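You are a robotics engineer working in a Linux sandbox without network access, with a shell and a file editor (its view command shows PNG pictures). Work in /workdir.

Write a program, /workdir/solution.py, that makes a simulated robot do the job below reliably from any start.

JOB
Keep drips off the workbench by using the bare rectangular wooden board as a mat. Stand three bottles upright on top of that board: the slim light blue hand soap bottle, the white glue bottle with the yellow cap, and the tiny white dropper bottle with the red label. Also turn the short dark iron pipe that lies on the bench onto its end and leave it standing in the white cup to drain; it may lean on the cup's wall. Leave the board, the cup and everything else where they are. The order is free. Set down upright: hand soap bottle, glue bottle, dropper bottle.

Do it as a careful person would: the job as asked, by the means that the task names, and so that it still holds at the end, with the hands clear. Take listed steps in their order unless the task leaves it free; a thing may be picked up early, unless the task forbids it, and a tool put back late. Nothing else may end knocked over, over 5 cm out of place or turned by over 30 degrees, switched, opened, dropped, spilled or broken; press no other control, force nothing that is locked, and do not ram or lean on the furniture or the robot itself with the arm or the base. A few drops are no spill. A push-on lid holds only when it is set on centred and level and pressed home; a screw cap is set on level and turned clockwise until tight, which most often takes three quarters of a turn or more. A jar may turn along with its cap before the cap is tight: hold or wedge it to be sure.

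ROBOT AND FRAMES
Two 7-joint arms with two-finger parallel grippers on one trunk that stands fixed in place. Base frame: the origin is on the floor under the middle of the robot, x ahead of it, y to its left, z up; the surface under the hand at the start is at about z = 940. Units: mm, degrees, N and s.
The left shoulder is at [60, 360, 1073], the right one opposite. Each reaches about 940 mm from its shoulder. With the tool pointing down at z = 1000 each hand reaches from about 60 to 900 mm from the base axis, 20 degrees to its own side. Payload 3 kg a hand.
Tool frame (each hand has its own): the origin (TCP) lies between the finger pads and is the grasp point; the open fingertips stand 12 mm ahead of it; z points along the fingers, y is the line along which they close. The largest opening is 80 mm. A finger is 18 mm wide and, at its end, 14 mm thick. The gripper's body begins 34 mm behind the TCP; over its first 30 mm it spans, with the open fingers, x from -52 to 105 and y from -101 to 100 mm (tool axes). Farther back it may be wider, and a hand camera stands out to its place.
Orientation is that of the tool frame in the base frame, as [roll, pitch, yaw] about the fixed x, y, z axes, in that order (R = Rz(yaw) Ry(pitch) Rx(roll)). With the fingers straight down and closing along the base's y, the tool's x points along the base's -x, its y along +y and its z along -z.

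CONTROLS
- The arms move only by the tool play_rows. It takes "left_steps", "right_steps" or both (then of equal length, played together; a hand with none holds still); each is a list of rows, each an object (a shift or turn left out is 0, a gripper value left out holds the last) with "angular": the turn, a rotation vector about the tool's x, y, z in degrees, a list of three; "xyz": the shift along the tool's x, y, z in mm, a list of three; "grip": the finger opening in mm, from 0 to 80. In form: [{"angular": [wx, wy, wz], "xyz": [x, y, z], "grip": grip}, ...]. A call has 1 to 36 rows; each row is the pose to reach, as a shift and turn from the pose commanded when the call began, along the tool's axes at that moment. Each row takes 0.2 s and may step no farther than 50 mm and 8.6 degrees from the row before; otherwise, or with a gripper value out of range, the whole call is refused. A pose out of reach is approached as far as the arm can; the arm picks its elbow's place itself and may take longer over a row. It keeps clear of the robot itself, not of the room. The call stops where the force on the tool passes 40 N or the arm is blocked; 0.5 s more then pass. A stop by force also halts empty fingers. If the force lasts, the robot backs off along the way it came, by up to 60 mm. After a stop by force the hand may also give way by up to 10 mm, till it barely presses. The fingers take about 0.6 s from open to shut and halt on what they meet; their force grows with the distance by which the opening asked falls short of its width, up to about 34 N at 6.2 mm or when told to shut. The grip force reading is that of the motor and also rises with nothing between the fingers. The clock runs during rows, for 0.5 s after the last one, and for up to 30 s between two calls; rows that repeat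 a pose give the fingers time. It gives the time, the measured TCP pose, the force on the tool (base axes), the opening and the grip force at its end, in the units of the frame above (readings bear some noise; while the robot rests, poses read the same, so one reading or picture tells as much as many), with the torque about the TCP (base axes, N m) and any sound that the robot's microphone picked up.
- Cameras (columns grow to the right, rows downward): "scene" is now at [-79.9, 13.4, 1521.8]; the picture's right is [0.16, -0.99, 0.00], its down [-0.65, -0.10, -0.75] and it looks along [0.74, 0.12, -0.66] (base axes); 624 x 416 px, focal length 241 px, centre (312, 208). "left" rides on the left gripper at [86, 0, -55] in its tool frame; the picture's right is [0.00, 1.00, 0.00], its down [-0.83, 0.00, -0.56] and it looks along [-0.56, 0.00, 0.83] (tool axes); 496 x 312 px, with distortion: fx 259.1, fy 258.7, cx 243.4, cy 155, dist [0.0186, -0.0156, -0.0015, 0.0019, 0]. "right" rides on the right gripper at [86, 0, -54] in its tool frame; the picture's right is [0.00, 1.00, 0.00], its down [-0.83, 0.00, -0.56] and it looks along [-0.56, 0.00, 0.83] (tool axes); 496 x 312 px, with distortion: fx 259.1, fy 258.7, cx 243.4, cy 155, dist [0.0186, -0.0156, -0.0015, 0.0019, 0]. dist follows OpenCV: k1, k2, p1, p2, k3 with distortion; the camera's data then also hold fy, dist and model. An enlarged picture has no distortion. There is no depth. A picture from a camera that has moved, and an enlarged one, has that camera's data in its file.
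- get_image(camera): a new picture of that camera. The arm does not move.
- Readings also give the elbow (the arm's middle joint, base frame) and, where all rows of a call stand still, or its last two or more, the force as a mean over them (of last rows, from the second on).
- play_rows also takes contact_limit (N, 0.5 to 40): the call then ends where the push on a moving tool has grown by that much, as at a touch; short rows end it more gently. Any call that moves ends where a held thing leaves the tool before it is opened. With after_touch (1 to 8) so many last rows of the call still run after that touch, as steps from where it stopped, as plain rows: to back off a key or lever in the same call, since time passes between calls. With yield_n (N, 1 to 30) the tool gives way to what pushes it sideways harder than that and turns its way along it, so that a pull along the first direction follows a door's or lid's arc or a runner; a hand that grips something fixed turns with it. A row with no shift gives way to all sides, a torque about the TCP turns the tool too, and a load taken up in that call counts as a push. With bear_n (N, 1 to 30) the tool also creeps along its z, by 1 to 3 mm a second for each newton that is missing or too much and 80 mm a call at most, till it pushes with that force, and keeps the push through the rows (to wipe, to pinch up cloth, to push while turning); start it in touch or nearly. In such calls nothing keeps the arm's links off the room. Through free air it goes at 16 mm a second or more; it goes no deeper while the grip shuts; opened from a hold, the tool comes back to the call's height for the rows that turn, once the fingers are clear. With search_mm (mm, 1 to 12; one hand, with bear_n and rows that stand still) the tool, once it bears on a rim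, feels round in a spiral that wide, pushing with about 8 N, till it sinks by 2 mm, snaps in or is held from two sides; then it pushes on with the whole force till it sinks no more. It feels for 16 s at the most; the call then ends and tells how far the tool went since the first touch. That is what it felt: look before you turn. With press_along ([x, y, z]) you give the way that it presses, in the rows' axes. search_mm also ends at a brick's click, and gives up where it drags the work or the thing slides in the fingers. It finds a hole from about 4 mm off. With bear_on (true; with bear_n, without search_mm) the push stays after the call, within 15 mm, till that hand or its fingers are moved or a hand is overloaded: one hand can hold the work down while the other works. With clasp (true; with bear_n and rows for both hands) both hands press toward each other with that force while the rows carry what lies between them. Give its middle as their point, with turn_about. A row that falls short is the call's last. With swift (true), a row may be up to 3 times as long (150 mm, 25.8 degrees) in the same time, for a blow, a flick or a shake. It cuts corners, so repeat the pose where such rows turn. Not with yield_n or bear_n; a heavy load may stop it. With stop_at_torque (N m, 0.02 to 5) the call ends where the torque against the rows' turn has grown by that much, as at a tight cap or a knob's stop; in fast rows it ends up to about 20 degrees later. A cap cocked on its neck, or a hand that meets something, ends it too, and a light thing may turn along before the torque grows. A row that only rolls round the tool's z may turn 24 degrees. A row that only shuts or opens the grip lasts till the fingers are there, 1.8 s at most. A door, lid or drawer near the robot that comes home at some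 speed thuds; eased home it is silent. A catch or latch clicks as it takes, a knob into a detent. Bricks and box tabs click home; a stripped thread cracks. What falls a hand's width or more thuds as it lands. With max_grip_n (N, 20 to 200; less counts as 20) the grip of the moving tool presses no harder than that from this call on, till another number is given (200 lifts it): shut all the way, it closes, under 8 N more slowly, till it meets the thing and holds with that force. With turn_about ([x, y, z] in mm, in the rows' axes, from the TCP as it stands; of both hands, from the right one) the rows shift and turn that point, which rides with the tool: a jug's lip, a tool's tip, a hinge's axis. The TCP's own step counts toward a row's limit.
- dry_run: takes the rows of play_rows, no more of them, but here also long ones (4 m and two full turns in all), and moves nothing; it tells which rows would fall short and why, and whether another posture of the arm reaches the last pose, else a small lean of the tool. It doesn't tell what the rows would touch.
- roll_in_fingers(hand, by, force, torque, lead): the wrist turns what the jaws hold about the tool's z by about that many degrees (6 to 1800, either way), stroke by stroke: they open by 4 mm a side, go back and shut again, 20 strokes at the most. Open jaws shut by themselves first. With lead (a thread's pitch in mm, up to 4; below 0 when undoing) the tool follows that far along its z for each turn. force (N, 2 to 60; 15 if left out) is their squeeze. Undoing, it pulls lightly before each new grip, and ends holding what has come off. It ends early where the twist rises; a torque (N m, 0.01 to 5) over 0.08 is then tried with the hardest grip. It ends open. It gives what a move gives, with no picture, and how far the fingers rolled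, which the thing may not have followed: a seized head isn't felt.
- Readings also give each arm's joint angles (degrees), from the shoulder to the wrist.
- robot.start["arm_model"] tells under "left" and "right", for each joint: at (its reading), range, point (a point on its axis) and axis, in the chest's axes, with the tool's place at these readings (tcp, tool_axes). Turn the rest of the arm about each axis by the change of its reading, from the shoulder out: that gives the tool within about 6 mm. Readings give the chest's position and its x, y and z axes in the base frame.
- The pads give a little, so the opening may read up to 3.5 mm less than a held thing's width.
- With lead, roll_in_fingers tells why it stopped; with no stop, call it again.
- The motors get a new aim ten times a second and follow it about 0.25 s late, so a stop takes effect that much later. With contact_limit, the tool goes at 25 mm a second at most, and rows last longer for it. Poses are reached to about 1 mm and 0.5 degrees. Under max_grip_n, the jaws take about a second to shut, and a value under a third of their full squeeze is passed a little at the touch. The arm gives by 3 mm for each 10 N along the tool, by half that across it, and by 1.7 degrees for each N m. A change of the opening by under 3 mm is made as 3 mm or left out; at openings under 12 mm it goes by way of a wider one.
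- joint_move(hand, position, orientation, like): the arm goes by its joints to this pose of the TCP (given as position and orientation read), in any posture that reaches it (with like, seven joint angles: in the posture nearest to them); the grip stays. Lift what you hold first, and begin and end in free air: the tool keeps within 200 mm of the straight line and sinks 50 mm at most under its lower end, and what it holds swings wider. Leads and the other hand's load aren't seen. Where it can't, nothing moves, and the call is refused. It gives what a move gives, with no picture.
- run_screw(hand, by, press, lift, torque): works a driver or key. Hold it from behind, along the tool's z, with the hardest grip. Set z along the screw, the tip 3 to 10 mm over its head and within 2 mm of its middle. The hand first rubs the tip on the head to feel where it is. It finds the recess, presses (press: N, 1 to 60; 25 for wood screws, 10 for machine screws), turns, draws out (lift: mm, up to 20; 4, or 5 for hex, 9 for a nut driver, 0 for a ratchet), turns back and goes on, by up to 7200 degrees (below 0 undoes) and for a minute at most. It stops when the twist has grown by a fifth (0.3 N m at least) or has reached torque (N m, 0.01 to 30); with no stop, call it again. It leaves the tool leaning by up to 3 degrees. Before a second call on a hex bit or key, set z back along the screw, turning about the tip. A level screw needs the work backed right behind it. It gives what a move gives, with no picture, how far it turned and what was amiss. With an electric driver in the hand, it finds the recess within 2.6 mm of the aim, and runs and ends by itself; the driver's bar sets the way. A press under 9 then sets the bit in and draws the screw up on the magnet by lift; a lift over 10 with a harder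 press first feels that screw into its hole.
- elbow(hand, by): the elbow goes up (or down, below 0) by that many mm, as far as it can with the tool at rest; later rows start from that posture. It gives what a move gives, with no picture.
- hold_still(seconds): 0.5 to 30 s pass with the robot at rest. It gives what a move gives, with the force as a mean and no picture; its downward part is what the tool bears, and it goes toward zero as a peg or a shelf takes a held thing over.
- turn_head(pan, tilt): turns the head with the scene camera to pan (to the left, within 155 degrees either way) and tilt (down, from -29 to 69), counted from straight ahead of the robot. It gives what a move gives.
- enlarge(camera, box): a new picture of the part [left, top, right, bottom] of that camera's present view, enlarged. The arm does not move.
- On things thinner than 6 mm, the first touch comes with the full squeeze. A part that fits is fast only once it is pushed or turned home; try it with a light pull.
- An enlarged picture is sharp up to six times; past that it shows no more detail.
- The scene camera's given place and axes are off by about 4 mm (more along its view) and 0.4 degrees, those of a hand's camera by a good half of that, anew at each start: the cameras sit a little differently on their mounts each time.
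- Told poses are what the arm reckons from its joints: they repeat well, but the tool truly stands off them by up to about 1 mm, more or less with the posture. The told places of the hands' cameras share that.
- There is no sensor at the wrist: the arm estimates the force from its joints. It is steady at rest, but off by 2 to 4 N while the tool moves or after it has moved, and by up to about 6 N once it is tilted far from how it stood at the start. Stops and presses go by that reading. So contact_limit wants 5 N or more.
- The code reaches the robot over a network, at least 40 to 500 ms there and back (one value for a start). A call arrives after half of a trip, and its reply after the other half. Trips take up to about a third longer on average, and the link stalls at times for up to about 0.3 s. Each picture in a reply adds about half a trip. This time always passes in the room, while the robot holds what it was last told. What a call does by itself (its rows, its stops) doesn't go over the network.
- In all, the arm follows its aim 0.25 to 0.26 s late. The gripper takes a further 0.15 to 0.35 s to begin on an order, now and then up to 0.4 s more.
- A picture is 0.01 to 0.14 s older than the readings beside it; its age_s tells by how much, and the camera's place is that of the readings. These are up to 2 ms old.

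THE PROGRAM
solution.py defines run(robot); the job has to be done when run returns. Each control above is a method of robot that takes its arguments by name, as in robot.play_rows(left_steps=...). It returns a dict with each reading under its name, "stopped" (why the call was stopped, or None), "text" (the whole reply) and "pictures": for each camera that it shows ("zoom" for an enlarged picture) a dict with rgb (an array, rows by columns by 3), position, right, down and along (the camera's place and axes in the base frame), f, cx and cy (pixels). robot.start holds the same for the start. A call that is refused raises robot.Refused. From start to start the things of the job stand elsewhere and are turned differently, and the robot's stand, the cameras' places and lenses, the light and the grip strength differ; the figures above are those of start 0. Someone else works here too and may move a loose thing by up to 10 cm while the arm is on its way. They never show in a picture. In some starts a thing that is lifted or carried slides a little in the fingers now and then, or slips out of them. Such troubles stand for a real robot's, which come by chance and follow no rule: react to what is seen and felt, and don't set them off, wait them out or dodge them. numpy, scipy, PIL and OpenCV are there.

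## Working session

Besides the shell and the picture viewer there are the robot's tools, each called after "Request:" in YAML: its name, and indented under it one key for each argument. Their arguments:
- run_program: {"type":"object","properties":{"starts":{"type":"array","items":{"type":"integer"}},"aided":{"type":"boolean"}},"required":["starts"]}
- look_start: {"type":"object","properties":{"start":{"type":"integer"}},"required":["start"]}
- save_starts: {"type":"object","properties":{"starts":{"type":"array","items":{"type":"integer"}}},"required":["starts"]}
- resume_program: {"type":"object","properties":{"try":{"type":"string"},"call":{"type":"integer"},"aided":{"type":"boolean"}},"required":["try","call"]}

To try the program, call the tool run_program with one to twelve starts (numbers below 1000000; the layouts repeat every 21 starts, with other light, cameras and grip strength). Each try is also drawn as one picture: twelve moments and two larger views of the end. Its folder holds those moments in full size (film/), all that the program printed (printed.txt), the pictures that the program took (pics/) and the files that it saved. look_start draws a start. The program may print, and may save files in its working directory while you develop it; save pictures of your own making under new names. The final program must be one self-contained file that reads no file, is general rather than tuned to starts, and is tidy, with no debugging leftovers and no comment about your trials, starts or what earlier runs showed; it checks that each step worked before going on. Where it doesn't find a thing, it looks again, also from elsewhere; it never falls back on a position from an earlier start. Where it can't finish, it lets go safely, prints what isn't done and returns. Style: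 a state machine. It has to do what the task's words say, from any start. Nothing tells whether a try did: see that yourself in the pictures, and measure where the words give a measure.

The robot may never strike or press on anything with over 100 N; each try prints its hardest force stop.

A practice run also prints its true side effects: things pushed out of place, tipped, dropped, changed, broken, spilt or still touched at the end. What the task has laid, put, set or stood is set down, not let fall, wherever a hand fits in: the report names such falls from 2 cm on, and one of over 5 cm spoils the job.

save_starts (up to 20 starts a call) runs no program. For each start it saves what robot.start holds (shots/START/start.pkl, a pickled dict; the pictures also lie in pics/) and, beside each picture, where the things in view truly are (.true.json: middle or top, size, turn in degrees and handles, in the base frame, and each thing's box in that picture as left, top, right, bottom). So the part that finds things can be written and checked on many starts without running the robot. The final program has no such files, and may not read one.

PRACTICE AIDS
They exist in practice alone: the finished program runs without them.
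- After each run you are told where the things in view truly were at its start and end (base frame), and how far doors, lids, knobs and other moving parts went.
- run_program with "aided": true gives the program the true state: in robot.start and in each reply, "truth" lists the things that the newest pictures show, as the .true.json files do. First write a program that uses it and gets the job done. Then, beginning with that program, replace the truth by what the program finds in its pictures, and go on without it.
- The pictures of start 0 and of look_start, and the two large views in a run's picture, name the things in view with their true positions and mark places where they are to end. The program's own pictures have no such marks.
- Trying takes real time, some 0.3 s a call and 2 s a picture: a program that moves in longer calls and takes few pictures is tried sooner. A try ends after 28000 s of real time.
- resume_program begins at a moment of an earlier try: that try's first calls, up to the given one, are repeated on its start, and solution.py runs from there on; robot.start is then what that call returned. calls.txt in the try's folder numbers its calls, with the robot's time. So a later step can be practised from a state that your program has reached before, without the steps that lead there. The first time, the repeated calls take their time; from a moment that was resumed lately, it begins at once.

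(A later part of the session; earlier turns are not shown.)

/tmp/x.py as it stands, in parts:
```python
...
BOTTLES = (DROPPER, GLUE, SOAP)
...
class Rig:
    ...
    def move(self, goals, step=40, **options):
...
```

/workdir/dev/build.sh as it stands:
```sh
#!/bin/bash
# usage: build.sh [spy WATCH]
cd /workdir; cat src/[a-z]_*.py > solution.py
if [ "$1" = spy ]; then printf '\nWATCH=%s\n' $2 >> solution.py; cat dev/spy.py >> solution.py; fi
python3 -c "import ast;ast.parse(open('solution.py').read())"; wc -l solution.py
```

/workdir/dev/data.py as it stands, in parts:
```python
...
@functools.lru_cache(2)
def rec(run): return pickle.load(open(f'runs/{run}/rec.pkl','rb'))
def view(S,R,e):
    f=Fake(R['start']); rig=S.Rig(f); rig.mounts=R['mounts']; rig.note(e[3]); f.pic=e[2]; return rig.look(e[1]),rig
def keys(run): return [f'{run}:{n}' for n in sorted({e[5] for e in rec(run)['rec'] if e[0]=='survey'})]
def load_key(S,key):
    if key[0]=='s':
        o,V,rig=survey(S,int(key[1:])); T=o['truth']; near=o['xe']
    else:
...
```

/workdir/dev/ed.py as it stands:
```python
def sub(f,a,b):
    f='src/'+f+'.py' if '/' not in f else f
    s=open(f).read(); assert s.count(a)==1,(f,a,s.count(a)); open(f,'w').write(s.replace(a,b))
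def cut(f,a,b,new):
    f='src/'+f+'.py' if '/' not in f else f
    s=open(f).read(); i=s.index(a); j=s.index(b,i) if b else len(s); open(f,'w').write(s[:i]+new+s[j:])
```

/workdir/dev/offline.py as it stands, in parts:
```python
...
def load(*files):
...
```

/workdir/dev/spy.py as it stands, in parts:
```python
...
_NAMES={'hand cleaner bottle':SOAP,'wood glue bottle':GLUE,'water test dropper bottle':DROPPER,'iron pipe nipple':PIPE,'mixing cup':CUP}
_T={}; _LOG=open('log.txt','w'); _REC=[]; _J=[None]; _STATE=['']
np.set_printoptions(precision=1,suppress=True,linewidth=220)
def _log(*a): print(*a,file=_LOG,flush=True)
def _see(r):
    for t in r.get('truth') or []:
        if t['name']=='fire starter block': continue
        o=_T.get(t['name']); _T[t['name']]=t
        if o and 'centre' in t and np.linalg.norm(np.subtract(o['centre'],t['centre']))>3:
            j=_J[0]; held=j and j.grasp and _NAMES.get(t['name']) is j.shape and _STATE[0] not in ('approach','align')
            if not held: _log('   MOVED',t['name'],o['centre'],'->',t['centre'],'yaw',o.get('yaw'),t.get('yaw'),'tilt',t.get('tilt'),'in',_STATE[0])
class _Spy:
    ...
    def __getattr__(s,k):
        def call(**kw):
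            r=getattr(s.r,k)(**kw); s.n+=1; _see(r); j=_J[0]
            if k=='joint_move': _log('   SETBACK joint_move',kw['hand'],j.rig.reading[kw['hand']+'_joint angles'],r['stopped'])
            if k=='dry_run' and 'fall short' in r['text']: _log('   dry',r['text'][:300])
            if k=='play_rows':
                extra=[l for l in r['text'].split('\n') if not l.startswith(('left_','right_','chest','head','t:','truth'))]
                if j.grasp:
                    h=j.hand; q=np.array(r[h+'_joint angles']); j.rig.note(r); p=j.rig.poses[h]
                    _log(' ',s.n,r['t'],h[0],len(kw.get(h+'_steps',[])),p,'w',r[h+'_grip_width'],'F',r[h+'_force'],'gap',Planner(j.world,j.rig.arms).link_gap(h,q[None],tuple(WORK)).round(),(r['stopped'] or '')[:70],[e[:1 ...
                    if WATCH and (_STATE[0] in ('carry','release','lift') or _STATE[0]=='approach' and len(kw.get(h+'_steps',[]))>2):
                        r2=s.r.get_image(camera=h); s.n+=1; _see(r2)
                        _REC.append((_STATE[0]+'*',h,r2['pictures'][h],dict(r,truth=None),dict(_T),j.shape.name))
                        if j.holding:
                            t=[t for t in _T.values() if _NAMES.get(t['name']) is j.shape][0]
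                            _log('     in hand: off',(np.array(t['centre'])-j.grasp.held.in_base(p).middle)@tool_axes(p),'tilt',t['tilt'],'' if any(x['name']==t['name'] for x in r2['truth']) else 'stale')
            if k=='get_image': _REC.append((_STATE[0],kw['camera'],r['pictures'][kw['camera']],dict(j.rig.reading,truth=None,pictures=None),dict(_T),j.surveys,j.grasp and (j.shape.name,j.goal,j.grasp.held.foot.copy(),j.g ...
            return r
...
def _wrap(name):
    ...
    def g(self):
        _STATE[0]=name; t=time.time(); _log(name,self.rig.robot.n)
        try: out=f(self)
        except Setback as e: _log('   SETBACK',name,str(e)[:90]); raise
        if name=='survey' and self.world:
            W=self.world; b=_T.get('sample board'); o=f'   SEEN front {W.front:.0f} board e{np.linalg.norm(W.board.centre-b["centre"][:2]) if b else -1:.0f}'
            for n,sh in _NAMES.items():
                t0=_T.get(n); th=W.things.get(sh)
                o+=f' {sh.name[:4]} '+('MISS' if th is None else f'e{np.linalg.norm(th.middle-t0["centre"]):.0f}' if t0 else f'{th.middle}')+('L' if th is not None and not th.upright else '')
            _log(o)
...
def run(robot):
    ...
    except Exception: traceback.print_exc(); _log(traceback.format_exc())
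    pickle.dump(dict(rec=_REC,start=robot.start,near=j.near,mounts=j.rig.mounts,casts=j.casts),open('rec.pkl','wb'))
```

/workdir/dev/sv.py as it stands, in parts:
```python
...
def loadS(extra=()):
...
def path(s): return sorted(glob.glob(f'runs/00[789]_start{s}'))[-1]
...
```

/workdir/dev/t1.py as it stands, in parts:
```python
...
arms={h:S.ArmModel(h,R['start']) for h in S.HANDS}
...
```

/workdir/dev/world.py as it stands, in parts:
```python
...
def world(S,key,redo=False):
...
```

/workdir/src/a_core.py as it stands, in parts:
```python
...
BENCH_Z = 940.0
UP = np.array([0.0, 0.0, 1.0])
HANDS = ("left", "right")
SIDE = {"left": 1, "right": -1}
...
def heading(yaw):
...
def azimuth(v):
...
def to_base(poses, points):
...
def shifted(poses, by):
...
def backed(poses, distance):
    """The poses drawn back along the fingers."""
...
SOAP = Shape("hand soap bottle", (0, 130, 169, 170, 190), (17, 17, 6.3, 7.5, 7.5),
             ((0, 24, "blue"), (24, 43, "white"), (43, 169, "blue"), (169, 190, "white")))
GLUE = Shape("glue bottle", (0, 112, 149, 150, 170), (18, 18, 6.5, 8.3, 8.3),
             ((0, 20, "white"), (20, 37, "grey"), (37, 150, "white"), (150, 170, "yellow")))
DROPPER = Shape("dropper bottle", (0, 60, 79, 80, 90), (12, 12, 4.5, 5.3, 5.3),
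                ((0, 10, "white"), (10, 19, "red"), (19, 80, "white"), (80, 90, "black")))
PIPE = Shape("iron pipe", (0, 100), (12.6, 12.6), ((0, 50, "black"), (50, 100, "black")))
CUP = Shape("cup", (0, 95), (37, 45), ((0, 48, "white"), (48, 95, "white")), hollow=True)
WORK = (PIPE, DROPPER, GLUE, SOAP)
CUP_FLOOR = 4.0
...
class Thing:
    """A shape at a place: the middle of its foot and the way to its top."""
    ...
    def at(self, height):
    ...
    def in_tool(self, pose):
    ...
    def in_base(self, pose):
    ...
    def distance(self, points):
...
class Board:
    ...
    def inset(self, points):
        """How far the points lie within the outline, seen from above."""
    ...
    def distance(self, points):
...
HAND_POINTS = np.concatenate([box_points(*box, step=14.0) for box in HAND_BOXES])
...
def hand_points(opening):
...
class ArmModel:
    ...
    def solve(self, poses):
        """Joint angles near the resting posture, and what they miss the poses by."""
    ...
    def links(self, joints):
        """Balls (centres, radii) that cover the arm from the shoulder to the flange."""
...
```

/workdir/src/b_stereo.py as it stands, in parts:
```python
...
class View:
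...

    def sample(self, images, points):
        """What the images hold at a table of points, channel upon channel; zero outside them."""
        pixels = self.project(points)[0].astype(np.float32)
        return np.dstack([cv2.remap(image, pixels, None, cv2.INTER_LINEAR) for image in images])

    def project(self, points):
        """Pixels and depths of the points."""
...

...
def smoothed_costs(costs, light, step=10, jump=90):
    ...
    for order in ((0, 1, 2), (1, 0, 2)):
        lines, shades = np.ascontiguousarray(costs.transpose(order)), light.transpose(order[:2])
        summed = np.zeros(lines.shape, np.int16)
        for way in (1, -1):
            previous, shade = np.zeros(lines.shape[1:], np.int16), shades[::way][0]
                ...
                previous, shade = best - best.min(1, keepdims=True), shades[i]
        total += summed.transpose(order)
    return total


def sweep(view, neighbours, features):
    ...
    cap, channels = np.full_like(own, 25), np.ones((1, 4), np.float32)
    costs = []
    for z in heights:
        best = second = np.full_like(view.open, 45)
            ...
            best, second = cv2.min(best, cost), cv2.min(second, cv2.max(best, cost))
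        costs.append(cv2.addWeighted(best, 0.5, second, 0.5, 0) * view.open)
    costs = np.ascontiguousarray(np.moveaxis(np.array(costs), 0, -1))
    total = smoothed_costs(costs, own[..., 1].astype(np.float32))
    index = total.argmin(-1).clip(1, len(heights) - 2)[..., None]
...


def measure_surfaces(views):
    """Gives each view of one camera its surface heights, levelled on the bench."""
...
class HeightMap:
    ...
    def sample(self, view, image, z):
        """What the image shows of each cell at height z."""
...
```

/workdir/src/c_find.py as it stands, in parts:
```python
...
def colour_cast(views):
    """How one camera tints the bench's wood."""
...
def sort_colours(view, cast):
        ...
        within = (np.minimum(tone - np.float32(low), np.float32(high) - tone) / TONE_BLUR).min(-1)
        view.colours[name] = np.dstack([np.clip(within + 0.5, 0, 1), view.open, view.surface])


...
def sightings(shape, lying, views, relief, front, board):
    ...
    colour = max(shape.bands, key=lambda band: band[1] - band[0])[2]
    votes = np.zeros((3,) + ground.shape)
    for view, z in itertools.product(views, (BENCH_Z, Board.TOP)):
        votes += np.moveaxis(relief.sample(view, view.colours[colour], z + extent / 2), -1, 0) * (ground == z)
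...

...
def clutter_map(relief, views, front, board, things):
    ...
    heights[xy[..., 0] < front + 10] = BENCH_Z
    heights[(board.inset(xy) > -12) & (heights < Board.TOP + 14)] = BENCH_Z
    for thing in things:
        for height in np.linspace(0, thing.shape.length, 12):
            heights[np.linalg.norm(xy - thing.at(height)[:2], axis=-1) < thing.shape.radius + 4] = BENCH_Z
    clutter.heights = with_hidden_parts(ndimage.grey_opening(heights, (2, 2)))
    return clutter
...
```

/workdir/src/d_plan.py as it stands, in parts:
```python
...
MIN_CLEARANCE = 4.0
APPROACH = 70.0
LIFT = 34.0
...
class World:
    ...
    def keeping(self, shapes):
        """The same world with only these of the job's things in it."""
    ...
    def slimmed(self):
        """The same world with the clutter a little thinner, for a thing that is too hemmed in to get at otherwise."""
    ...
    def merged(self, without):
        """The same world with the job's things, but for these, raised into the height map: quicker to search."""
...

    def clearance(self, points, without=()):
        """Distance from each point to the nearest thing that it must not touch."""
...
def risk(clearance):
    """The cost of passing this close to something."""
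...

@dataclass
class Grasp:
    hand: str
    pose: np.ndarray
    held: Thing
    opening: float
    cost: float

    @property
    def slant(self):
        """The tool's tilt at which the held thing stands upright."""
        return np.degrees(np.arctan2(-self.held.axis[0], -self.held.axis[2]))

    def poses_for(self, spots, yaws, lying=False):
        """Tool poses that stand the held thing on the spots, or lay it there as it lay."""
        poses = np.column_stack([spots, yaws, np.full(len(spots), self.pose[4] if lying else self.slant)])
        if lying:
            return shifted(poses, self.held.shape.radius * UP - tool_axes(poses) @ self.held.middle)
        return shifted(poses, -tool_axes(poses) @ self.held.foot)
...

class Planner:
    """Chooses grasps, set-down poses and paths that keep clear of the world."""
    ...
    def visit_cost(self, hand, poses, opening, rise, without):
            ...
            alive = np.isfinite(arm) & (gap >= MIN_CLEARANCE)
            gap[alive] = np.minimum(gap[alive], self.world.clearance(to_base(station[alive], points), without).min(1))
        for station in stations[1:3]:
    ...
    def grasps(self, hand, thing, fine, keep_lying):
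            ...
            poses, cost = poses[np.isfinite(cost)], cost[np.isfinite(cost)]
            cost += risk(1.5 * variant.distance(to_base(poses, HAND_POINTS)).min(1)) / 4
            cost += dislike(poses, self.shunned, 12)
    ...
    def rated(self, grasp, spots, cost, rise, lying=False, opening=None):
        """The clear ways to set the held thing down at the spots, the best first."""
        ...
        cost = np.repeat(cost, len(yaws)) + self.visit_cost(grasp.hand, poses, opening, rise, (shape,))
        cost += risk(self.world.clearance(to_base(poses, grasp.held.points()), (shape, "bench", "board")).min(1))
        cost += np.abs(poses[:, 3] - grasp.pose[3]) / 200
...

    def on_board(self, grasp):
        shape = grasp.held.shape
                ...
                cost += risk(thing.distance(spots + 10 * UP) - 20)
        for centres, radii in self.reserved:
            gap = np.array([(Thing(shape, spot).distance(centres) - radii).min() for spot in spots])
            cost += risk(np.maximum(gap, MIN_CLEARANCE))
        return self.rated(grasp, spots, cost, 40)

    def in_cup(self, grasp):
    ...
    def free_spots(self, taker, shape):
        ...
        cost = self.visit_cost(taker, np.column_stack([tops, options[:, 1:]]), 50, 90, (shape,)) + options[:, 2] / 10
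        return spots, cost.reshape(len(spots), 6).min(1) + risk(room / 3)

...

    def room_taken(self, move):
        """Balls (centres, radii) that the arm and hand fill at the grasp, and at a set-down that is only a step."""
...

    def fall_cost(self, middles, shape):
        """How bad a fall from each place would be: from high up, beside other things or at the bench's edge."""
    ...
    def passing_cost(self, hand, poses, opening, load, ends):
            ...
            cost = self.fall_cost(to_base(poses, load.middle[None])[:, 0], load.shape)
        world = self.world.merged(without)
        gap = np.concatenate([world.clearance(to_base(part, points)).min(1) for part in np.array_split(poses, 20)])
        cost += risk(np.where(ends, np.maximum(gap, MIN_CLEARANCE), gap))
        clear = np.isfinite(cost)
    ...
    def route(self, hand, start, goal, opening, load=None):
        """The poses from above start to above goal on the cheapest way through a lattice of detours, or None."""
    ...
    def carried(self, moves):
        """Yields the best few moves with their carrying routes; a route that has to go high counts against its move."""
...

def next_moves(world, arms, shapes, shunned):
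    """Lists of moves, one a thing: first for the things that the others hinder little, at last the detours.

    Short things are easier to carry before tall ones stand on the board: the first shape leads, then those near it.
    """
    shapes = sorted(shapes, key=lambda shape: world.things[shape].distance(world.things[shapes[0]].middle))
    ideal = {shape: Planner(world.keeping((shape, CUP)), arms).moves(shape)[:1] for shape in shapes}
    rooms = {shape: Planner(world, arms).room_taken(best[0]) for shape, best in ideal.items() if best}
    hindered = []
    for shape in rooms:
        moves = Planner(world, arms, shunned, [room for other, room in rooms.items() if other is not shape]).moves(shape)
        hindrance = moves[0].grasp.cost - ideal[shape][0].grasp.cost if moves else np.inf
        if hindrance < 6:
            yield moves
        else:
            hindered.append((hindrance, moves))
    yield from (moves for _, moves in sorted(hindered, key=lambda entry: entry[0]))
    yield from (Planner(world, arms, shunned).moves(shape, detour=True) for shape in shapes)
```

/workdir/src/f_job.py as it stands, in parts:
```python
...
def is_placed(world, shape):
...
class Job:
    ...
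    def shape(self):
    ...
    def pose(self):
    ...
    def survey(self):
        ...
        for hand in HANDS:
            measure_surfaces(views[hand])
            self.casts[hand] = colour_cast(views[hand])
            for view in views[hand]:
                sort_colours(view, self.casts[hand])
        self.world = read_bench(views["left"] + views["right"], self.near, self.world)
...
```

View /workdir/dev/m1.png

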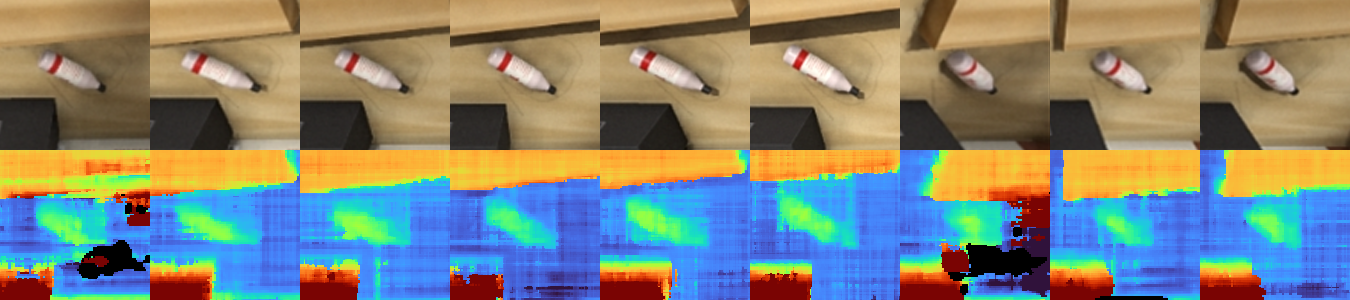

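```bash
cd /workdir; export OMP_NUM_THREADS=1 OPENBLAS_NUM_THREADS=1; PYTHONPATH=dev python3 - <<'E'
from ed import *
# phantoms
sub('c_find','''    heights[(board.inset(xy) > -12) & (heights < Board.TOP + 14)] = BENCH_Z
    for thing in things:
        for height in np.linspace(0, thing.shape.length, 12):
            heights[np.linalg.norm(xy - thing.at(height)[:2], axis=-1) < thing.shape.radius + 4] = BENCH_Z
''','''    # The stereo smears the height of a thing over the plain wood next to it.
    heights[(board.inset(xy) > -24) & (heights < Board.TOP + 14)] = BENCH_Z
    for thing in things:
        axis = thing.at(np.linspace(0, thing.shape.length, 20))
        beside = np.min([np.linalg.norm(xy - point[:2], axis=-1) for point in axis], 0) - thing.shape.radius
        heights[(beside < 4) | (beside < 45) & (heights < thing.foot[2] + thing.shape.radius + 10)] = BENCH_Z
''')
# memory
sub('c_find','view.colours[name] = np.dstack([np.clip(within + 0.5, 0, 1), view.open, view.surface])','view.colours[name] = np.uint8(255 * np.clip(within + 0.5, 0, 1))')
sub('a_core','''    def project(self, points):''','''    def read(self, colour, points):
        """At a table of points: the share of the colour, whether they are seen, the surface's height and the tones."""
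        pixels = self.project(points)[0].astype(np.float32)
        shown, seen, surface, tones = (cv2.remap(image, pixels, None, cv2.INTER_LINEAR)
                                       for image in (self.colours[colour], 255 * self.open, self.surface, self.tones))
        return shown / np.float32(255), seen > 252, surface, tones

    def project(self, points):''')
sub('a_core','''    def sample(self, images, points):
        """What the images hold at a table of points, channel upon channel; zero outside them."""
        pixels = self.project(points)[0].astype(np.float32)
        return np.dstack([cv2.remap(image, pixels, None, cv2.INTER_LINEAR) for image in images])
''','''    def sample(self, image, points):
        """What the image holds at a table of points; zero outside it."""
        return cv2.remap(image, self.project(points)[0].astype(np.float32), None, cv2.INTER_LINEAR)
''') if False else None
E
grep -n "\.sample(\|colours" src/*.py dev/spy.py dev/looktest.py | cut -c1-170; grep -n "class View" src/*.py
```

```text
src/a_core.py:89:    """A body of revolution: its radius and its colours from the foot up."""
src/b_stereo.py:23:        self.tones, self.colours = None, {}
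src/b_stereo.py:75:    seen = np.array([view.sample([cv2.erode(view.open, np.ones((19, 19)), borderValue=0)], points)[..., 0] for view in views])
src/b_stereo.py:82:        samples = np.array([view.sample([image], points)[..., 0] for view, image in zip(views, images)])
src/b_stereo.py:183:                seen = self.sample(view, surface, z)
src/b_stereo.py:189:        bare = sum(np.abs(self.sample(view, view.surface, BENCH_Z) - BENCH_Z) < 6 for view in views) >= 3
src/c_find.py:26:def sort_colours(view, cast):
src/c_find.py:36:        view.colours[name] = np.uint8(255 * np.clip(within + 0.5, 0, 1))
src/c_find.py:75:            samples = view.sample((view.colours[colour], view.tones), points)
src/c_find.py:123:        votes += np.moveaxis(relief.sample(view, view.colours[colour], z + extent / 2), -1, 0) * (ground == z)
src/c_find.py:146:        _, seen, surface, light = view.sample((view.colours["black"], view.tones), np.concatenate([rim, mouth])[None])[0, :, :4].T
src/c_find.py:177:    inner, outer = (view.sample((view.colours["white"], view.tones), cup.at(CUP.length) + shifts[:, None] + radius * far_side)
src/f_job.py:84:        sort_colours(view, self.casts[self.hand])
src/f_job.py:137:                sort_colours(view, self.casts[hand])
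dev/looktest.py:12:        v,rig=view(S,R,e); S.sort_colours(v,R['casts'][e[1]]); pose=rig.poses[e[1]]
src/b_stereo.py:7:class View:Traceback (most recent call last):
  File "<stdin>", line 16, in <module>
  File "/workdir/dev/ed.py", line 3, in sub
    s=open(f).read(); assert s.count(a)==1,(f,a,s.count(a)); open(f,'w').write(s.replace(a,b))
                             ^^^^^^^^^^^^^
AssertionError: ('src/a_core.py', '    def project(self, points):', 0)
```

```bash
cd /workdir; export OMP_NUM_THREADS=1 OPENBLAS_NUM_THREADS=1; PYTHONPATH=dev python3 - <<'E'
from ed import *
sub('b_stereo','''    def project(self, points):''','''    def read(self, colour, points):
        """Channels for a table of points: the share of the colour, whether it is seen, the surface and the tones."""
        samples = self.sample((self.colours[colour], self.open, self.surface, self.tones), points)
        samples[..., 0] /= 255
        return samples

    def project(self, points):''')
sub('c_find','view.sample((view.colours[colour], view.tones), points)','view.read(colour, points)')
sub('c_find','view.sample((view.colours["black"], view.tones), np.concatenate([rim, mouth])[None])','view.read("black", np.concatenate([rim, mouth])[None])')
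sub('c_find','''    inner, outer = (view.sample((view.colours["white"], view.tones), cup.at(CUP.length) + shifts[:, None] + radius * far_side)
''','''    inner, outer = (view.read("white", cup.at(CUP.length) + shifts[:, None] + radius * far_side)
''')
sub('c_find','''    votes = np.zeros((3,) + ground.shape)
''','''    shown, seen = np.zeros((2,) + ground.shape)
''')
sub('c_find','''        votes += np.moveaxis(relief.sample(view, view.colours[colour], z + extent / 2), -1, 0) * (ground == z)
    middles = np.dstack([xy, ground + extent / 2])[possible & (votes[1] > 1) & (shape.hollow | (votes[0] > 0.2 * votes[1]))]
''','''        shown += relief.sample(view, view.colours[colour], z + extent / 2) / 255 * (ground == z)
        seen += relief.sample(view, view.open, z + extent / 2) * (ground == z)
    middles = np.dstack([xy, ground + extent / 2])[possible & (seen > 1) & (shape.hollow | (shown > 0.2 * seen))]
''')
sub('b_stereo','''    costs = []
    for z in heights:''','''    costs = np.zeros(view.open.shape + heights.shape, np.uint8)
    for level, z in enumerate(heights):''')
sub('b_stereo','''        costs.append(cv2.addWeighted(best, 0.5, second, 0.5, 0) * view.open)
    costs = np.ascontiguousarray(np.moveaxis(np.array(costs), 0, -1))
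''','''        costs[..., level] = cv2.addWeighted(best, 0.5, second, 0.5, 0) * view.open
''')
sub('b_stereo','''        lines, shades = np.ascontiguousarray(costs.transpose(order)), light.transpose(order[:2])
        summed = np.zeros(lines.shape, np.int16)
''','''        lines, summed, shades = costs.transpose(order), total.transpose(order), light.transpose(order[:2])
''')
sub('b_stereo','''        total += summed.transpose(order)
''','')
sub('f_job','''            measure_surfaces(views[hand])
            self.casts[hand] = colour_cast(views[hand])
''','''            measure_surfaces(views[hand])
        for hand in HANDS:
            self.casts[hand] = colour_cast(views[hand])
''')
# planning in chunks
sub('d_plan','''    def clearance(self, points, without=()):''','''    def gaps(self, poses, points, without=()):
        """For each pose of the tool, the least clearance of points that ride with it."""
        parts = np.array_split(poses, len(poses) // 300 + 1)
        return np.concatenate([self.clearance(to_base(part, points), without).min(1) for part in parts])

    def clearance(self, points, without=()):''')
sub('d_plan','self.world.clearance(to_base(station[alive], points), without).min(1))','self.world.gaps(station[alive], points, without))')
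sub('d_plan','risk(self.world.clearance(to_base(poses, grasp.held.points()), (shape, "bench", "board")).min(1))','risk(self.world.gaps(poses, grasp.held.points(), (shape, "bench", "board")))')
sub('d_plan','''        world = self.world.merged(without)
        gap = np.concatenate([world.clearance(to_base(part, points)).min(1) for part in np.array_split(poses, 20)])
''','''        gap = self.world.merged(without).gaps(poses, points)
''')
sub('d_plan','risk(1.5 * variant.distance(to_base(poses, HAND_POINTS)).min(1)) / 4','risk(1.5 * np.array([variant.in_tool(pose).distance(HAND_POINTS).min() for pose in poses])) / 4')
# rooms
cut('d_plan','    def room_taken','    def fall_cost','''    def room_at(self, hand, pose, kept_free):
        arm = self.arms[hand]
        centres, radii = arm.links(arm.solve(pose[None])[0])
        points = to_base(np.array([pose, backed(pose, APPROACH), shifted(pose, LIFT * UP)]), hand_points(60)).reshape(-1, 3)
        return Room(np.concatenate([centres[0], points]), np.r_[radii, np.zeros(len(points))], kept_free)

    def rooms_for(self, move):
        """The room that a move needs at its grasp, and at a set-down that is only a step on the way."""
        grasp = move.grasp
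        rooms = [self.room_at(grasp.hand, grasp.pose, not self.world.things[grasp.held.shape].upright)]
        return rooms if move.goal == "board" else rooms + [self.room_at(grasp.hand, move.down.pose, False)]

''')
sub('d_plan','''class Planner:''','''@dataclass
class Room:
    """Balls that an arm and its hand will fill later. The room for taking a lying thing has to be kept free."""
    centres: np.ndarray
    radii: np.ndarray
    kept_free: bool

    def crowding(self, thing):
        """The cost of having the thing where it is."""
        gap = (thing.distance(self.centres) - self.radii).min()
        return np.inf if self.kept_free and gap < 12 else risk(max(gap, MIN_CLEARANCE))


class Planner:''')
sub('d_plan','''        for centres, radii in self.reserved:
            gap = np.array([(Thing(shape, spot).distance(centres) - radii).min() for spot in spots])
            cost += risk(np.maximum(gap, MIN_CLEARANCE))
        return self.rated(grasp, spots, cost, 40)
''','''        return self.rated(grasp, spots, cost + self.crowding(shape, spots), 40)
''')
sub('d_plan','''    def on_board(self, grasp):''','''    def crowding(self, shape, spots):
        """The cost of standing the shape on each spot, for the moves that are still to come."""
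        return np.array([sum(room.crowding(Thing(shape, spot)) for room in self.reserved) for spot in spots])

    def on_board(self, grasp):''')
sub('d_plan','''        return spots, cost.reshape(len(spots), 6).min(1) + risk(room / 3)''','''        return spots, cost.reshape(len(spots), 6).min(1) + risk(room / 3) + self.crowding(shape, spots) * (shape is not PIPE)''')
cut('d_plan','def next_moves',None,'''def next_moves(world, arms, shapes, shunned):
    """Lists of moves, one a thing: first for the things that the others hinder little, at last the detours.

    Short and lying things are easier to handle before tall ones stand on the board: one of them leads, and
    what is near it comes next. A bottle that is in the way of a lying thing is moved, even from the board.
    """
    lying = [shape for shape in shapes if not world.things[shape].upright]
    shapes = sorted(shapes, key=lambda shape: world.things[shape].distance(world.things[(lying + shapes)[0]].middle))
    ideal = {shape: Planner(world.keeping((shape, CUP)), arms).best_move(shape) for shape in shapes}
    rooms = {shape: Planner(world, arms).rooms_for(move) for shape, move in ideal.items() if move}

    def moves(shape, detour=False):
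        reserved = [room for other in rooms if other is not shape for room in rooms[other]]
        return Planner(world, arms, shunned, reserved).moves(shape, detour)

    hindered = []
    for shape in rooms:
        found = moves(shape)
        hindrance = found[0].grasp.cost - ideal[shape].grasp.cost if found else np.inf
        if hindrance < 6:
            yield found
        else:
            hindered.append((hindrance, found))
    yield from (found for _, found in sorted(hindered, key=lambda entry: entry[0]))
    yield from (moves(shape, detour=True) for shape in lying)
    in_the_way = [shape for shape in BOTTLES if shape in world.things and shape not in lying
                  and any(np.isinf(needed[0].crowding(world.things[shape])) for needed in rooms.values())]
    yield from (moves(shape) for shape in in_the_way if shape not in shapes)
    yield from (moves(shape, detour=True) for shape in in_the_way)
    yield from (moves(shape, detour=True) for shape in shapes if shape not in lying + in_the_way)

''')
sub('d_plan','''    def room_at(self''','''    def best_move(self, shape):
        moves = self.moves(shape) or self.moves(shape, detour=True)
        return moves[0] if moves else None

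    def room_at(self''')
sub('a_core','WORK = (PIPE, DROPPER, GLUE, SOAP)','BOTTLES = (DROPPER, GLUE, SOAP)\nWORK = (PIPE,) + BOTTLES')
E
python3 dev/t1.py; REDO=1 python3 dev/plantest.py 014_start73:4 014_start73:7
```

```text
views 28 29 0
surf 28 85 8
col 60 69 8
surf 60 117 16
col 92 101 17
read 116 146 36
del 24 116 36
moves 25 51 63
route 25 78 63
start73:4: hand>board l 3+3 y0 t10>10 h94| drop>open l 7+14 y-36 t0>0 @733,169,952 d75 h54| drop>board l 9+5 y-210 t10>-80 h82 q43| glue>board r 3+4 y-15 t10>10 h94| 41sTraceback (most recent call last):
  File "/workdir/dev/plantest.py", line 30, in <module>
    if m.goal in('board','cup'): todo.remove(sh)
                                 ~~~~~~~~~~~^^^^
ValueError: list.remove(x): x not in list
```

```bash
cd /workdir; export OMP_NUM_THREADS=1 OPENBLAS_NUM_THREADS=1; cat > dev/mc.py <<'E'
import sys; sys.path.insert(0,'dev')
from world import *
S=loadS()
def step(W,arms,near):
    todo=[x for x in S.WORK if not S.is_placed(W,x)]
    for w in (W,None):
        w=w or W.slimmed()
        for ms in S.next_moves(w,arms,todo,()):
            P=S.Planner(w,arms)
            for m,way in P.carried(ms):
                park=np.array([max(near+60,350),430*S.SIDE[m.grasp.hand],1310,0,5.])
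                if P.route(m.grasp.hand,park,S.backed(m.grasp.pose,70),m.grasp.opening): return m,way
def finish(W,arms,near,stop=None,limit=9):
    out=''; steps=[]
    for n in range(limit):
        if all(S.is_placed(W,x) for x in S.WORK) or stop and S.is_placed(W,stop): return out,steps,True
        r=step(W,arms,near)
        if not r: return out+' STUCK',steps,False
        m,way=r; sh=m.grasp.held.shape; steps.append((dict(W.things),m,way))
        out+=f' {sh.name[:4]}>{m.goal}{m.cost:.0f}'; W.things[sh]=m.grasp.held.in_base(m.down.pose)
    return out+' LOOP',steps,False
def plan(key):
    c=f'cache/plan{key}.pkl'; W,arms,near,T=world(S,key)
    if not os.path.exists(c):
        steps=finish(W,arms,near)[1]
        pickle.dump([({k.name:(v.foot,v.axis) for k,v in th.items()},m.grasp.held.shape.name,np.array([m.grasp.held.in_base(p).middle for p in way])) for th,m,way in steps],open(c,'wb'))
    return W,arms,near,pickle.load(open(c,'rb'))
def case(seed):
    rng=np.random.default_rng(seed); key=f's{seed%21}'; W,arms,near,steps=plan(key); by={s.name:s for s in W.things}
    th,name,way=steps[rng.integers(len(steps))]; sh=by[name]; W.things={by[k]:S.Thing(by[k],*v) for k,v in th.items()}
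    for _ in range(999):
        xy=way[rng.integers(len(way)),:2]+rng.normal(0,45,2); a=S.heading(rng.uniform(-180,180))
        t=S.Thing(sh,np.r_[xy,940+sh.radius]-a*sh.length/2,a); ins=W.board.inset(t.at(np.linspace(0,sh.heights[1],8)))
        if ins[3:5].min()>8: t.foot[2]+=38
        elif W.board.inset(t.points()).max()>0: continue
        if xy[0]>W.front+15 and W.clearance(t.points()+[0,0,12],(sh,'bench','board')).min()>1: break
    W.things[sh]=t
    return W,arms,near,sh,t,key
if __name__=='__main__':
  for a in sys.argv[1:]:
    if not a.isdigit():
        W,arms,near,T=world(S,a); print(a,finish(W,arms,near)[0],flush=True); continue
    t0=time.time(); W,arms,near,sh,t,key=case(int(a)); placed=''.join(x.name[0] for x in S.WORK if S.is_placed(W,x))
    out,_,ok=finish(W,arms,near,sh,7); m=t.middle
    print(a,'OK ' if ok else 'BAD',sh.name[:4],f'{m[0]-W.front:.0f},{m[1]:.0f},{m[2]-940:.0f} y{S.azimuth(t.axis):.0f} in{W.board.inset(m):.0f} [{placed}]',out,f'{time.time()-t0:.0f}s',flush=True)
E
rm -f cache/ws*.pkl cache/plan*.pkl; python3 dev/mc.py 014_start73:7; (python3 dev/mc.py $(seq 0 10) $(seq 21 31) $(seq 42 52) > /tmp/mc1.txt 2>&1 & python3 dev/mc.py $(seq 11 20) $(seq 32 41) $(seq 53 62) > /tmp/mc2.txt 2>&1; wait); cat /tmp/mc1.txt /tmp/mc2.txt | sed 's/>board/>b/g' | cut -c1-130
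```

```text
014_start73:7  glue>board6 hand>end12 drop>open20 drop>board20 hand>board6
Still running in the background as job /tmp/bash_jobs.1000/e1177db9f680 (pid 986).
```

```bash
cd /workdir; cat /tmp/mc1.txt /tmp/mc2.txt | sed 's/>board/>b/g; s/ [0-9]*s$//' > /tmp/mc.txt; grep -c OK /tmp/mc.txt; grep -v OK /tmp/mc.txt | cut -c1-130; grep OK /tmp/mc.txt | awk '{print NF-7}' | sort | uniq -c
```

```text
60
0 BAD hand 294,207,17 y83 in-161 [idg]  STUCK
51 BAD iron 122,-420,13 y-100 in-184 []  glue>b4 drop>b13 hand>b6 STUCK
13 BAD glue 201,10,18 y85 in-47 [idh]  STUCK
sol:1072: RuntimeWarning: invalid value encountered in multiply
     31 1
     24 2
      4 3
      1 4
```

```bash
cd /workdir; export OMP_NUM_THREADS=1 OPENBLAS_NUM_THREADS=1; PYTHONPATH=dev python3 - <<'E'
from ed import *
sub('d_plan','''        return spots, cost.reshape(len(spots), 6).min(1) + risk(room / 3) + self.crowding(shape, spots) * (shape is not PIPE)''','''        return spots, cost.reshape(len(spots), 6).min(1) + risk(room / 3)''')
sub('d_plan','''        if lying:
            cost += risk(self.world.clearance(spots + 50''','''        if grasp.held.shape is not PIPE:
            cost += self.crowding(grasp.held.shape, spots)
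        if lying:
            cost += risk(self.world.clearance(spots + 50''')
sub('dev/spy.py','''            r=getattr(s.r,k)(**kw); s.n+=1; _see(r); j=_J[0]
''','''            j=_J[0]
            if DROPS and k=='play_rows' and _STATE[0]=='carry' and j.goal in('board','cup') and j.shape not in _DROPPED and len(_DROPPED)<DROPS and len(kw[j.hand+'_steps'])>7 and _RNG.random()<0.7:
                rows=kw[j.hand+'_steps']; i=_RNG.integers(1,len(rows)-4); rows=[dict(x) for x in rows[:i+4]]; rows[i]['grip']=j.held_width+16; _DROPPED.append(j.shape)
                s.r.play_rows(**{j.hand+'_steps':rows}); r=s.r.play_rows(**{j.hand+'_steps':[{'grip':0},{}]}); s.n+=2
                _log('   SETBACK INJECTED at',r[j.hand+'_position'],r[j.hand+'_grip_width']); return dict(r,stopped='injected')
            r=getattr(s.r,k)(**kw); s.n+=1; _see(r)
''')
sub('dev/spy.py',"_STATE=['']","_STATE=['']; _DROPPED=[]; _RNG=np.random.default_rng()")
sub('dev/spy.py',"_REC.append((_STATE[0],kw['camera'],","_keep((_STATE[0],kw['camera'],")
sub('dev/spy.py',"_REC.append((_STATE[0]+'*'","_keep((_STATE[0]+'*'")
sub('dev/spy.py',"def _see(r):","_RECF=open('rec.pkl','wb')\ndef _keep(e): pickle.dump(e,_RECF); _RECF.flush()\ndef _see(r):")
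sub('dev/spy.py',"    pickle.dump(dict(rec=_REC,start=robot.start,near=j.near,mounts=j.rig.mounts,casts=j.casts),open('rec.pkl','wb'))","    import resource; _log('maxrss',resource.getrusage(0).ru_maxrss>>10,'cpu',round(time.process_time()))")
sub('dev/spy.py',"        if name=='survey' and self.world:\n","        if name=='survey': _keep(dict(start=self.rig.robot.start if self.surveys==1 else None,near=self.near,mounts=self.rig.mounts,casts=self.casts))\n        if name=='survey' and self.world:\n")
sub('dev/spy.py',"+('L' if th is not None and not th.upright else '')","+('L' if th is not None and not th.upright else '')")
sub('dev/spy.py',"            if not held: _log(","            if not held or _STATE[0] in('survey',): _log(") if False else None
sub('dev/data.py',"def rec(run): return pickle.load(open(f'runs/{run}/rec.pkl','rb'))",'''def rec(run):
    f=open(f'runs/{run}/rec.pkl','rb'); R=dict(rec=[])
    while True:
        try: e=pickle.load(f)
        except Exception: return R
        if isinstance(e,dict): R.update({k:v for k,v in e.items() if v is not None})
        else: R['rec'].append(e)''')
sub('dev/build.sh',"printf '\\nWATCH=%s\\n' $2","printf '\\nWATCH=%s\\nDROPS=%s\\n' $2 ${3:-0}")
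E
dev/build.sh spy False 3; rm -rf runs/0{07,08,09,10,11,12,13,14}*/pics
```

```text
1682 solution.py
```

Request:
run_program:
  starts: [63,65,68,70,74,75]
  aided: true

```text
start 63: the program ran to its end; ended at 669 s after 409 calls; force stops 0; side effects: none; picture: runs/015_start63/film.png
truly, at the start (base frame, mm): hand cleaner bottle middle [812.0, 152.0, 1035.0], turned 1.0 degrees; sample board middle [650.0, -29.0, 959.0], turned -178.0 degrees; wood glue bottle middle [549.0, -276.0, 1025.0], turned 130.0 degrees; water test dropper bottle middle [597.0, 151.0, 985.0], turned 48.0 degrees; iron pipe nipple middle [674.0, 279.0, 953.0], turned -121.0 degrees; mixing cup middle [657.0, -300.0, 988.0], turned 4.0 degrees; fuse pack middle [801.0, -193.0, 982.0], turned -90.0 degrees
truly, at the end (base frame, mm): hand cleaner bottle middle [661.0, 11.0, 1073.0], turned 0.0 degrees; sample board middle [650.0, -29.0, 959.0], turned -178.0 degrees; wood glue bottle middle [710.0, -58.0, 1063.0], turned 130.0 degrees; water test dropper bottle middle [590.0, -1.0, 1023.0], turned 56.0 degrees; iron pipe nipple middle [655.0, -300.0, 994.0], turned -163.0 degrees; mixing cup middle [657.0, -300.0, 988.0], turned 4.0 degrees; shop rag middle [664.0, 484.0, 960.0], its own corners [[598.0, 562.0, 943.0], [585.0, 456.0, 947.0], [665.0, 377.0, 947.0], [731.0, 533.0, 943.0]], 39% lying open; torch gas knob middle [854.0, 543.0, 1225.0], turned to 0.0 degrees (shut 0.0, open 120.0); screwdriver middle [550.0, 632.0, 953.0], turned -86.0 degrees; cutting oil can middle [760.0, 571.0, 1030.0], turned -80.0 degrees
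truly, parts that move: torch gas knob turns from 0 (shut) to 120 (open) degrees: 0 at the start, 0 to 0 on the way, 0 at the end; heater cold valve turns from 0 (shut) to 90 (open) degrees: 90 at the start, 90 to 90 on the way, 90 at the end; heater hot valve turns from 0 (shut) to 90 (open) degrees: 90 at the start, 90 to 90 on the way, 90 at the end
carry: injected
carry: injected
Done.

start 65: the program ran to its end; ended at 1439 s after 807 calls; force stops 0; side effects: none; picture: runs/015_start65/film.png
truly, at the start (base frame, mm): hand cleaner bottle middle [812.0, 250.0, 1035.0], turned -141.0 degrees; sample board middle [719.0, -79.0, 959.0], turned 89.0 degrees; wood glue bottle middle [608.0, -138.0, 1025.0], turned 52.0 degrees; water test dropper bottle middle [753.0, 81.0, 985.0], turned 174.0 degrees; iron pipe nipple middle [672.0, 214.0, 953.0], turned -117.0 degrees; mixing cup middle [709.0, -371.0, 988.0], turned -36.0 degrees
truly, at the end (base frame, mm): hand cleaner bottle middle [750.0, -18.0, 1073.0], turned -135.0 degrees; sample board middle [719.0, -79.0, 959.0], turned 89.0 degrees; wood glue bottle middle [748.0, -137.0, 1063.0], turned 53.0 degrees; water test dropper bottle middle [688.0, -15.0, 1023.0], turned -171.0 degrees; iron pipe nipple middle [805.0, -204.0, 953.0], turned 91.0 degrees; mixing cup middle [709.0, -371.0, 988.0], turned -36.0 degrees; shop rag middle [714.0, 434.0, 960.0], its own corners [[648.0, 512.0, 943.0], [635.0, 406.0, 947.0], [715.0, 327.0, 947.0], [781.0, 483.0, 943.0]], 39% lying open; screwdriver middle [600.0, 582.0, 953.0], turned -86.0 degrees; torch gas knob middle [904.0, 493.0, 1225.0], turned to 0.0 degrees (shut 0.0, open 120.0); cutting oil can middle [810.0, 521.0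, 1030.0], turned -80.0 degrees
truly, parts that move: torch gas knob turns from 0 (shut) to 120 (open) degrees: 0 at the start, 0 to 0 on the way, 0 at the end; heater cold valve turns from 0 (shut) to 90 (open) degrees: 90 at the start, 90 to 90 on the way, 90 at the end; heater hot valve turns from 0 (shut) to 90 (open) degrees: 90 at the start, 90 to 90 on the way, 90 at the end
carry: injected
carry: injected
Not done: iron pipe.

start 68: the program ran to its end; ended at 1021 s after 641 calls; force stops 1, the hardest at 40 N; side effects: none; picture: runs/015_start68/film.png
truly, at the start (base frame, mm): hand cleaner bottle middle [889.0, 273.0, 1035.0], turned 133.0 degrees; sample board middle [772.0, -56.0, 959.0], turned 86.0 degrees; wood glue bottle middle [812.0, -311.0, 1025.0], turned 169.0 degrees; water test dropper bottle middle [666.0, 150.0, 985.0], turned 38.0 degrees; iron pipe nipple middle [800.0, 276.0, 953.0], turned 23.0 degrees; mixing cup middle [675.0, -356.0, 988.0], turned -58.0 degrees
truly, at the end (base frame, mm): hand cleaner bottle middle [812.0, 2.0, 1073.0], turned 118.0 degrees; sample board middle [772.0, -56.0, 959.0], turned 86.0 degrees; wood glue bottle middle [801.0, -118.0, 1063.0], turned -30.0 degrees; water test dropper bottle middle [743.0, 5.0, 1023.0], turned -165.0 degrees; iron pipe nipple middle [662.0, -385.0, 995.0], turned 69.0 degrees; mixing cup middle [669.0, -373.0, 988.0], turned -58.0 degrees; shop rag middle [764.0, 434.0, 960.0], its own corners [[698.0, 512.0, 943.0], [685.0, 406.0, 947.0], [765.0, 327.0, 947.0], [831.0, 483.0, 943.0]], 39% lying open; screwdriver middle [650.0, 582.0, 953.0], turned -86.0 degrees; torch gas knob middle [954.0, 493.0, 1225.0], turned to 0.0 degrees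 (shut 0.0, open 120.0); torch igniter button middle [961.0, 493.0, 1270.0], slid to -0.0 (shut 0.0, open 4.0); cutting oil can middle [860.0, 521.0, 1030.0], turned -80.0 degrees
truly, parts that move: torch igniter button slides from 0 (shut) to 4 (open) mm: -0 at the start, -0 to -0 on the way, -0 at the end; torch gas knob turns from 0 (shut) to 120 (open) degrees: 0 at the start, 0 to 0 on the way, 0 at the end; heater cold valve turns from 0 (shut) to 90 (open) degrees: 90 at the start, 90 to 90 on the way, 90 at the end; heater hot valve turns from 0 (shut) to 90 (open) degrees: 90 at the start, 90 to 90 on the way, 90 at the end
carry: injected
carry: injected
lift: stopped in row 4 (left hand): the held thing left the tool; the commanded pose is now the measured one
carry: injected
carry: stopped in row 18 (left hand): the held thing left the tool; the commanded pose is now the measured one
Done.

start 70: the program ran to its end; ended at 2078 s after 1269 calls; force stops 0; side effects: dropper bottle tipped; dropper bottle on the floor; picture: runs/015_start70/film.png
truly, at the start (base frame, mm): hand cleaner bottle middle [775.0, 192.0, 1035.0], turned -174.0 degrees; sample board middle [693.0, -26.0, 959.0], turned 88.0 degrees; wood glue bottle middle [674.0, -437.0, 1025.0], turned -109.0 degrees; water test dropper bottle middle [824.0, 119.0, 985.0], turned -14.0 degrees; iron pipe nipple middle [746.0, 268.0, 953.0], turned 30.0 degrees; mixing cup middle [713.0, -297.0, 988.0], turned 65.0 degrees; fuse pack middle [851.0, -244.0, 982.0], turned -90.0 degrees; shop rag middle [714.0, 434.0, 960.0], its own corners [[648.0, 512.0, 943.0], [635.0, 406.0, 947.0], [715.0, 327.0, 947.0], [781.0, 482.0, 943.0]], 39% lying open
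truly, at the end (base frame, mm): hand cleaner bottle middle [727.0, 32.0, 1073.0], turned 132.0 degrees; sample board middle [693.0, -29.0, 959.0], turned 87.0 degrees; wood glue bottle middle [721.0, -91.0, 1063.0], turned -110.0 degrees; iron pipe nipple middle [711.0, -297.0, 994.0], turned 1.0 degrees; mixing cup middle [713.0, -297.0, 988.0], turned 65.0 degrees; shop rag middle [714.0, 434.0, 960.0], its own corners [[648.0, 512.0, 943.0], [635.0, 406.0, 947.0], [715.0, 327.0, 947.0], [781.0, 482.0, 943.0]], 39% lying open; screwdriver middle [600.0, 582.0, 953.0], turned -86.0 degrees; torch gas knob middle [904.0, 492.0, 1225.0], turned to 0.0 degrees (shut 0.0, open 120.0); cutting oil can middle [810.0, 521.0, 1030.0], turned -80.0 degrees
truly, parts that move: torch gas knob turns from 0 (shut) to 120 (open) degrees: 0 at the start, 0 to 0 on the way, 0 at the end; heater cold valve turns from 0 (shut) to 90 (open) degrees: 90 at the start, 90 to 90 on the way, 90 at the end; heater hot valve turns from 0 (shut) to 90 (open) degrees: 90 at the start, 90 to 90 on the way, 90 at the end
carry: injected
carry: injected
align: the dropper bottle is not where it was
carry: injected
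take: stopped in row 15 (left hand): the force on the tool changed by as much as was asked; the commanded pose now lies on the row's line, as far along as the tool got
align: the hand soap bottle is not where it was
Not done: dropper bottle.

start 74: the program ran to its end; ended at 834 s after 526 calls; force stops 0; side effects: none; picture: runs/015_start74/film.png
truly, at the start (base frame, mm): hand cleaner bottle middle [918.0, 224.0, 1035.0], turned -173.0 degrees; sample board middle [723.0, -60.0, 959.0], turned -146.0 degrees; wood glue bottle middle [797.0, -288.0, 1025.0], turned -72.0 degrees; water test dropper bottle middle [767.0, 194.0, 985.0], turned 144.0 degrees; iron pipe nipple middle [752.0, 246.0, 953.0], turned -2.0 degrees; mixing cup middle [659.0, -339.0, 988.0], turned -138.0 degrees
truly, at the end (base frame, mm): hand cleaner bottle middle [755.0, 2.0, 1073.0], turned 157.0 degrees; sample board middle [723.0, -60.0, 959.0], turned -146.0 degrees; wood glue bottle middle [793.0, -56.0, 1063.0], turned -72.0 degrees; water test dropper bottle middle [656.0, -68.0, 1023.0], turned 145.0 degrees; iron pipe nipple middle [658.0, -338.0, 994.0], turned -74.0 degrees; mixing cup middle [659.0, -339.0, 988.0], turned -138.0 degrees; shop rag middle [764.0, 484.0, 960.0], its own corners [[698.0, 562.0, 943.0], [685.0, 456.0, 947.0], [765.0, 377.0, 947.0], [831.0, 533.0, 943.0]], 39% lying open
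truly, parts that move: torch gas knob turns from 0 (shut) to 120 (open) degrees: 0 at the start, 0 to 0 on the way, 0 at the end; heater cold valve turns from 0 (shut) to 90 (open) degrees: 90 at the start, 90 to 90 on the way, 90 at the end
carry: injected
carry: injected
carry: injected
Done.

start 75: the program ran to its end; ended at 623 s after 411 calls; force stops 0; side effects: none; picture: runs/015_start75/film.png
truly, at the start (base frame, mm): hand cleaner bottle middle [375.0, 298.0, 1035.0], turned -124.0 degrees; sample board middle [363.0, 29.0, 959.0], turned -100.0 degrees; wood glue bottle middle [419.0, -392.0, 1025.0], turned 88.0 degrees; water test dropper bottle middle [449.0, 313.0, 985.0], turned -120.0 degrees; iron pipe nipple middle [437.0, 223.0, 953.0], turned -151.0 degrees; mixing cup middle [271.0, -209.0, 988.0], turned -109.0 degrees; green tape roll middle [620.0, 90.0, 1199.0], turned -90.0 degrees; spa filter box middle [620.0, 180.0, 1057.0], turned -90.0 degrees; primer spray can middle [565.0, -238.0, 1035.0], turned -90.0 degrees; water heater cord middle [796.0, 127.0, 1312.0]; torch igniter button middle [561.0, 542.0, 1270.0], slid to -0.0 (shut 0.0, open 4.0); fuse pack middle [501.0, -193.0, 982.0], turned -90.0 degrees; torch gas knob middle [554.0, 542.0, 1225.0], turned to 0.0 degrees (shut 0.0, open 120.0); drain auger box middle [501.0, -36.0, 982.0], turned -90.0 degrees; linseed oil bottle middle [620.0, -306.0, 1050.0], turned -90.0 degrees; laser level middle [590.0, 453.0, 1025.0], turned -90.0 degrees
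truly, at the end (base frame, mm): hand cleaner bottle middle [401.0, 62.0, 1073.0], turned -123.0 degrees; sample board middle [363.0, 29.0, 959.0], turned -100.0 degrees; wood glue bottle middle [385.0, -34.0, 1063.0], turned 142.0 degrees; water test dropper bottle middle [342.0, 91.0, 1023.0], turned -120.0 degrees; mixing cup middle [271.0, -208.0, 988.0], turned -109.0 degrees; torch gas knob middle [554.0, 542.0, 1225.0], turned to 0.0 degrees (shut 0.0, open 120.0); leak finder can middle [480.0, 530.0, 1025.0], turned -100.0 degrees; cutting oil can middle [460.0, 571.0, 1030.0], turned -80.0 degrees; fire starter box middle [514.0, -514.0, 1045.0], turned -90.0 degrees; propane torch middle [580.0, 550.0, 1186.0], turned -90.0 degrees; shop rag middle [364.0, 484.0, 960.0], its own corners [[298.0, 562.0, 943.0], [285.0, 456.0, 947.0], [365.0, 377.0, 947.0], [431.0, 532.0, 943.0]], 39% lying open; laser level middle [590.0, 453.0, 1025.0], turned -90.0 degrees; emery cloth pack middle [500.0, 638.0, 1025.0], turned -90.0 degrees; primer spray can middle [565.0, -238.0, 1035.0], turned -90.0 degrees; iron tee middle [503.0, -313.0, 951.0], turned -70.0 degrees; linseed oil bottle middle [620.0, -306.0, 1050.0], turned -90.0 degrees
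truly, parts that move: torch igniter button slides from 0 (shut) to 4 (open) mm: -0 at the start, -0 to -0 on the way, -0 at the end; torch gas knob turns from 0 (shut) to 120 (open) degrees: 0 at the start, 0 to 0 on the way, 0 at the end
carry: injected
carry: injected
Done.
```

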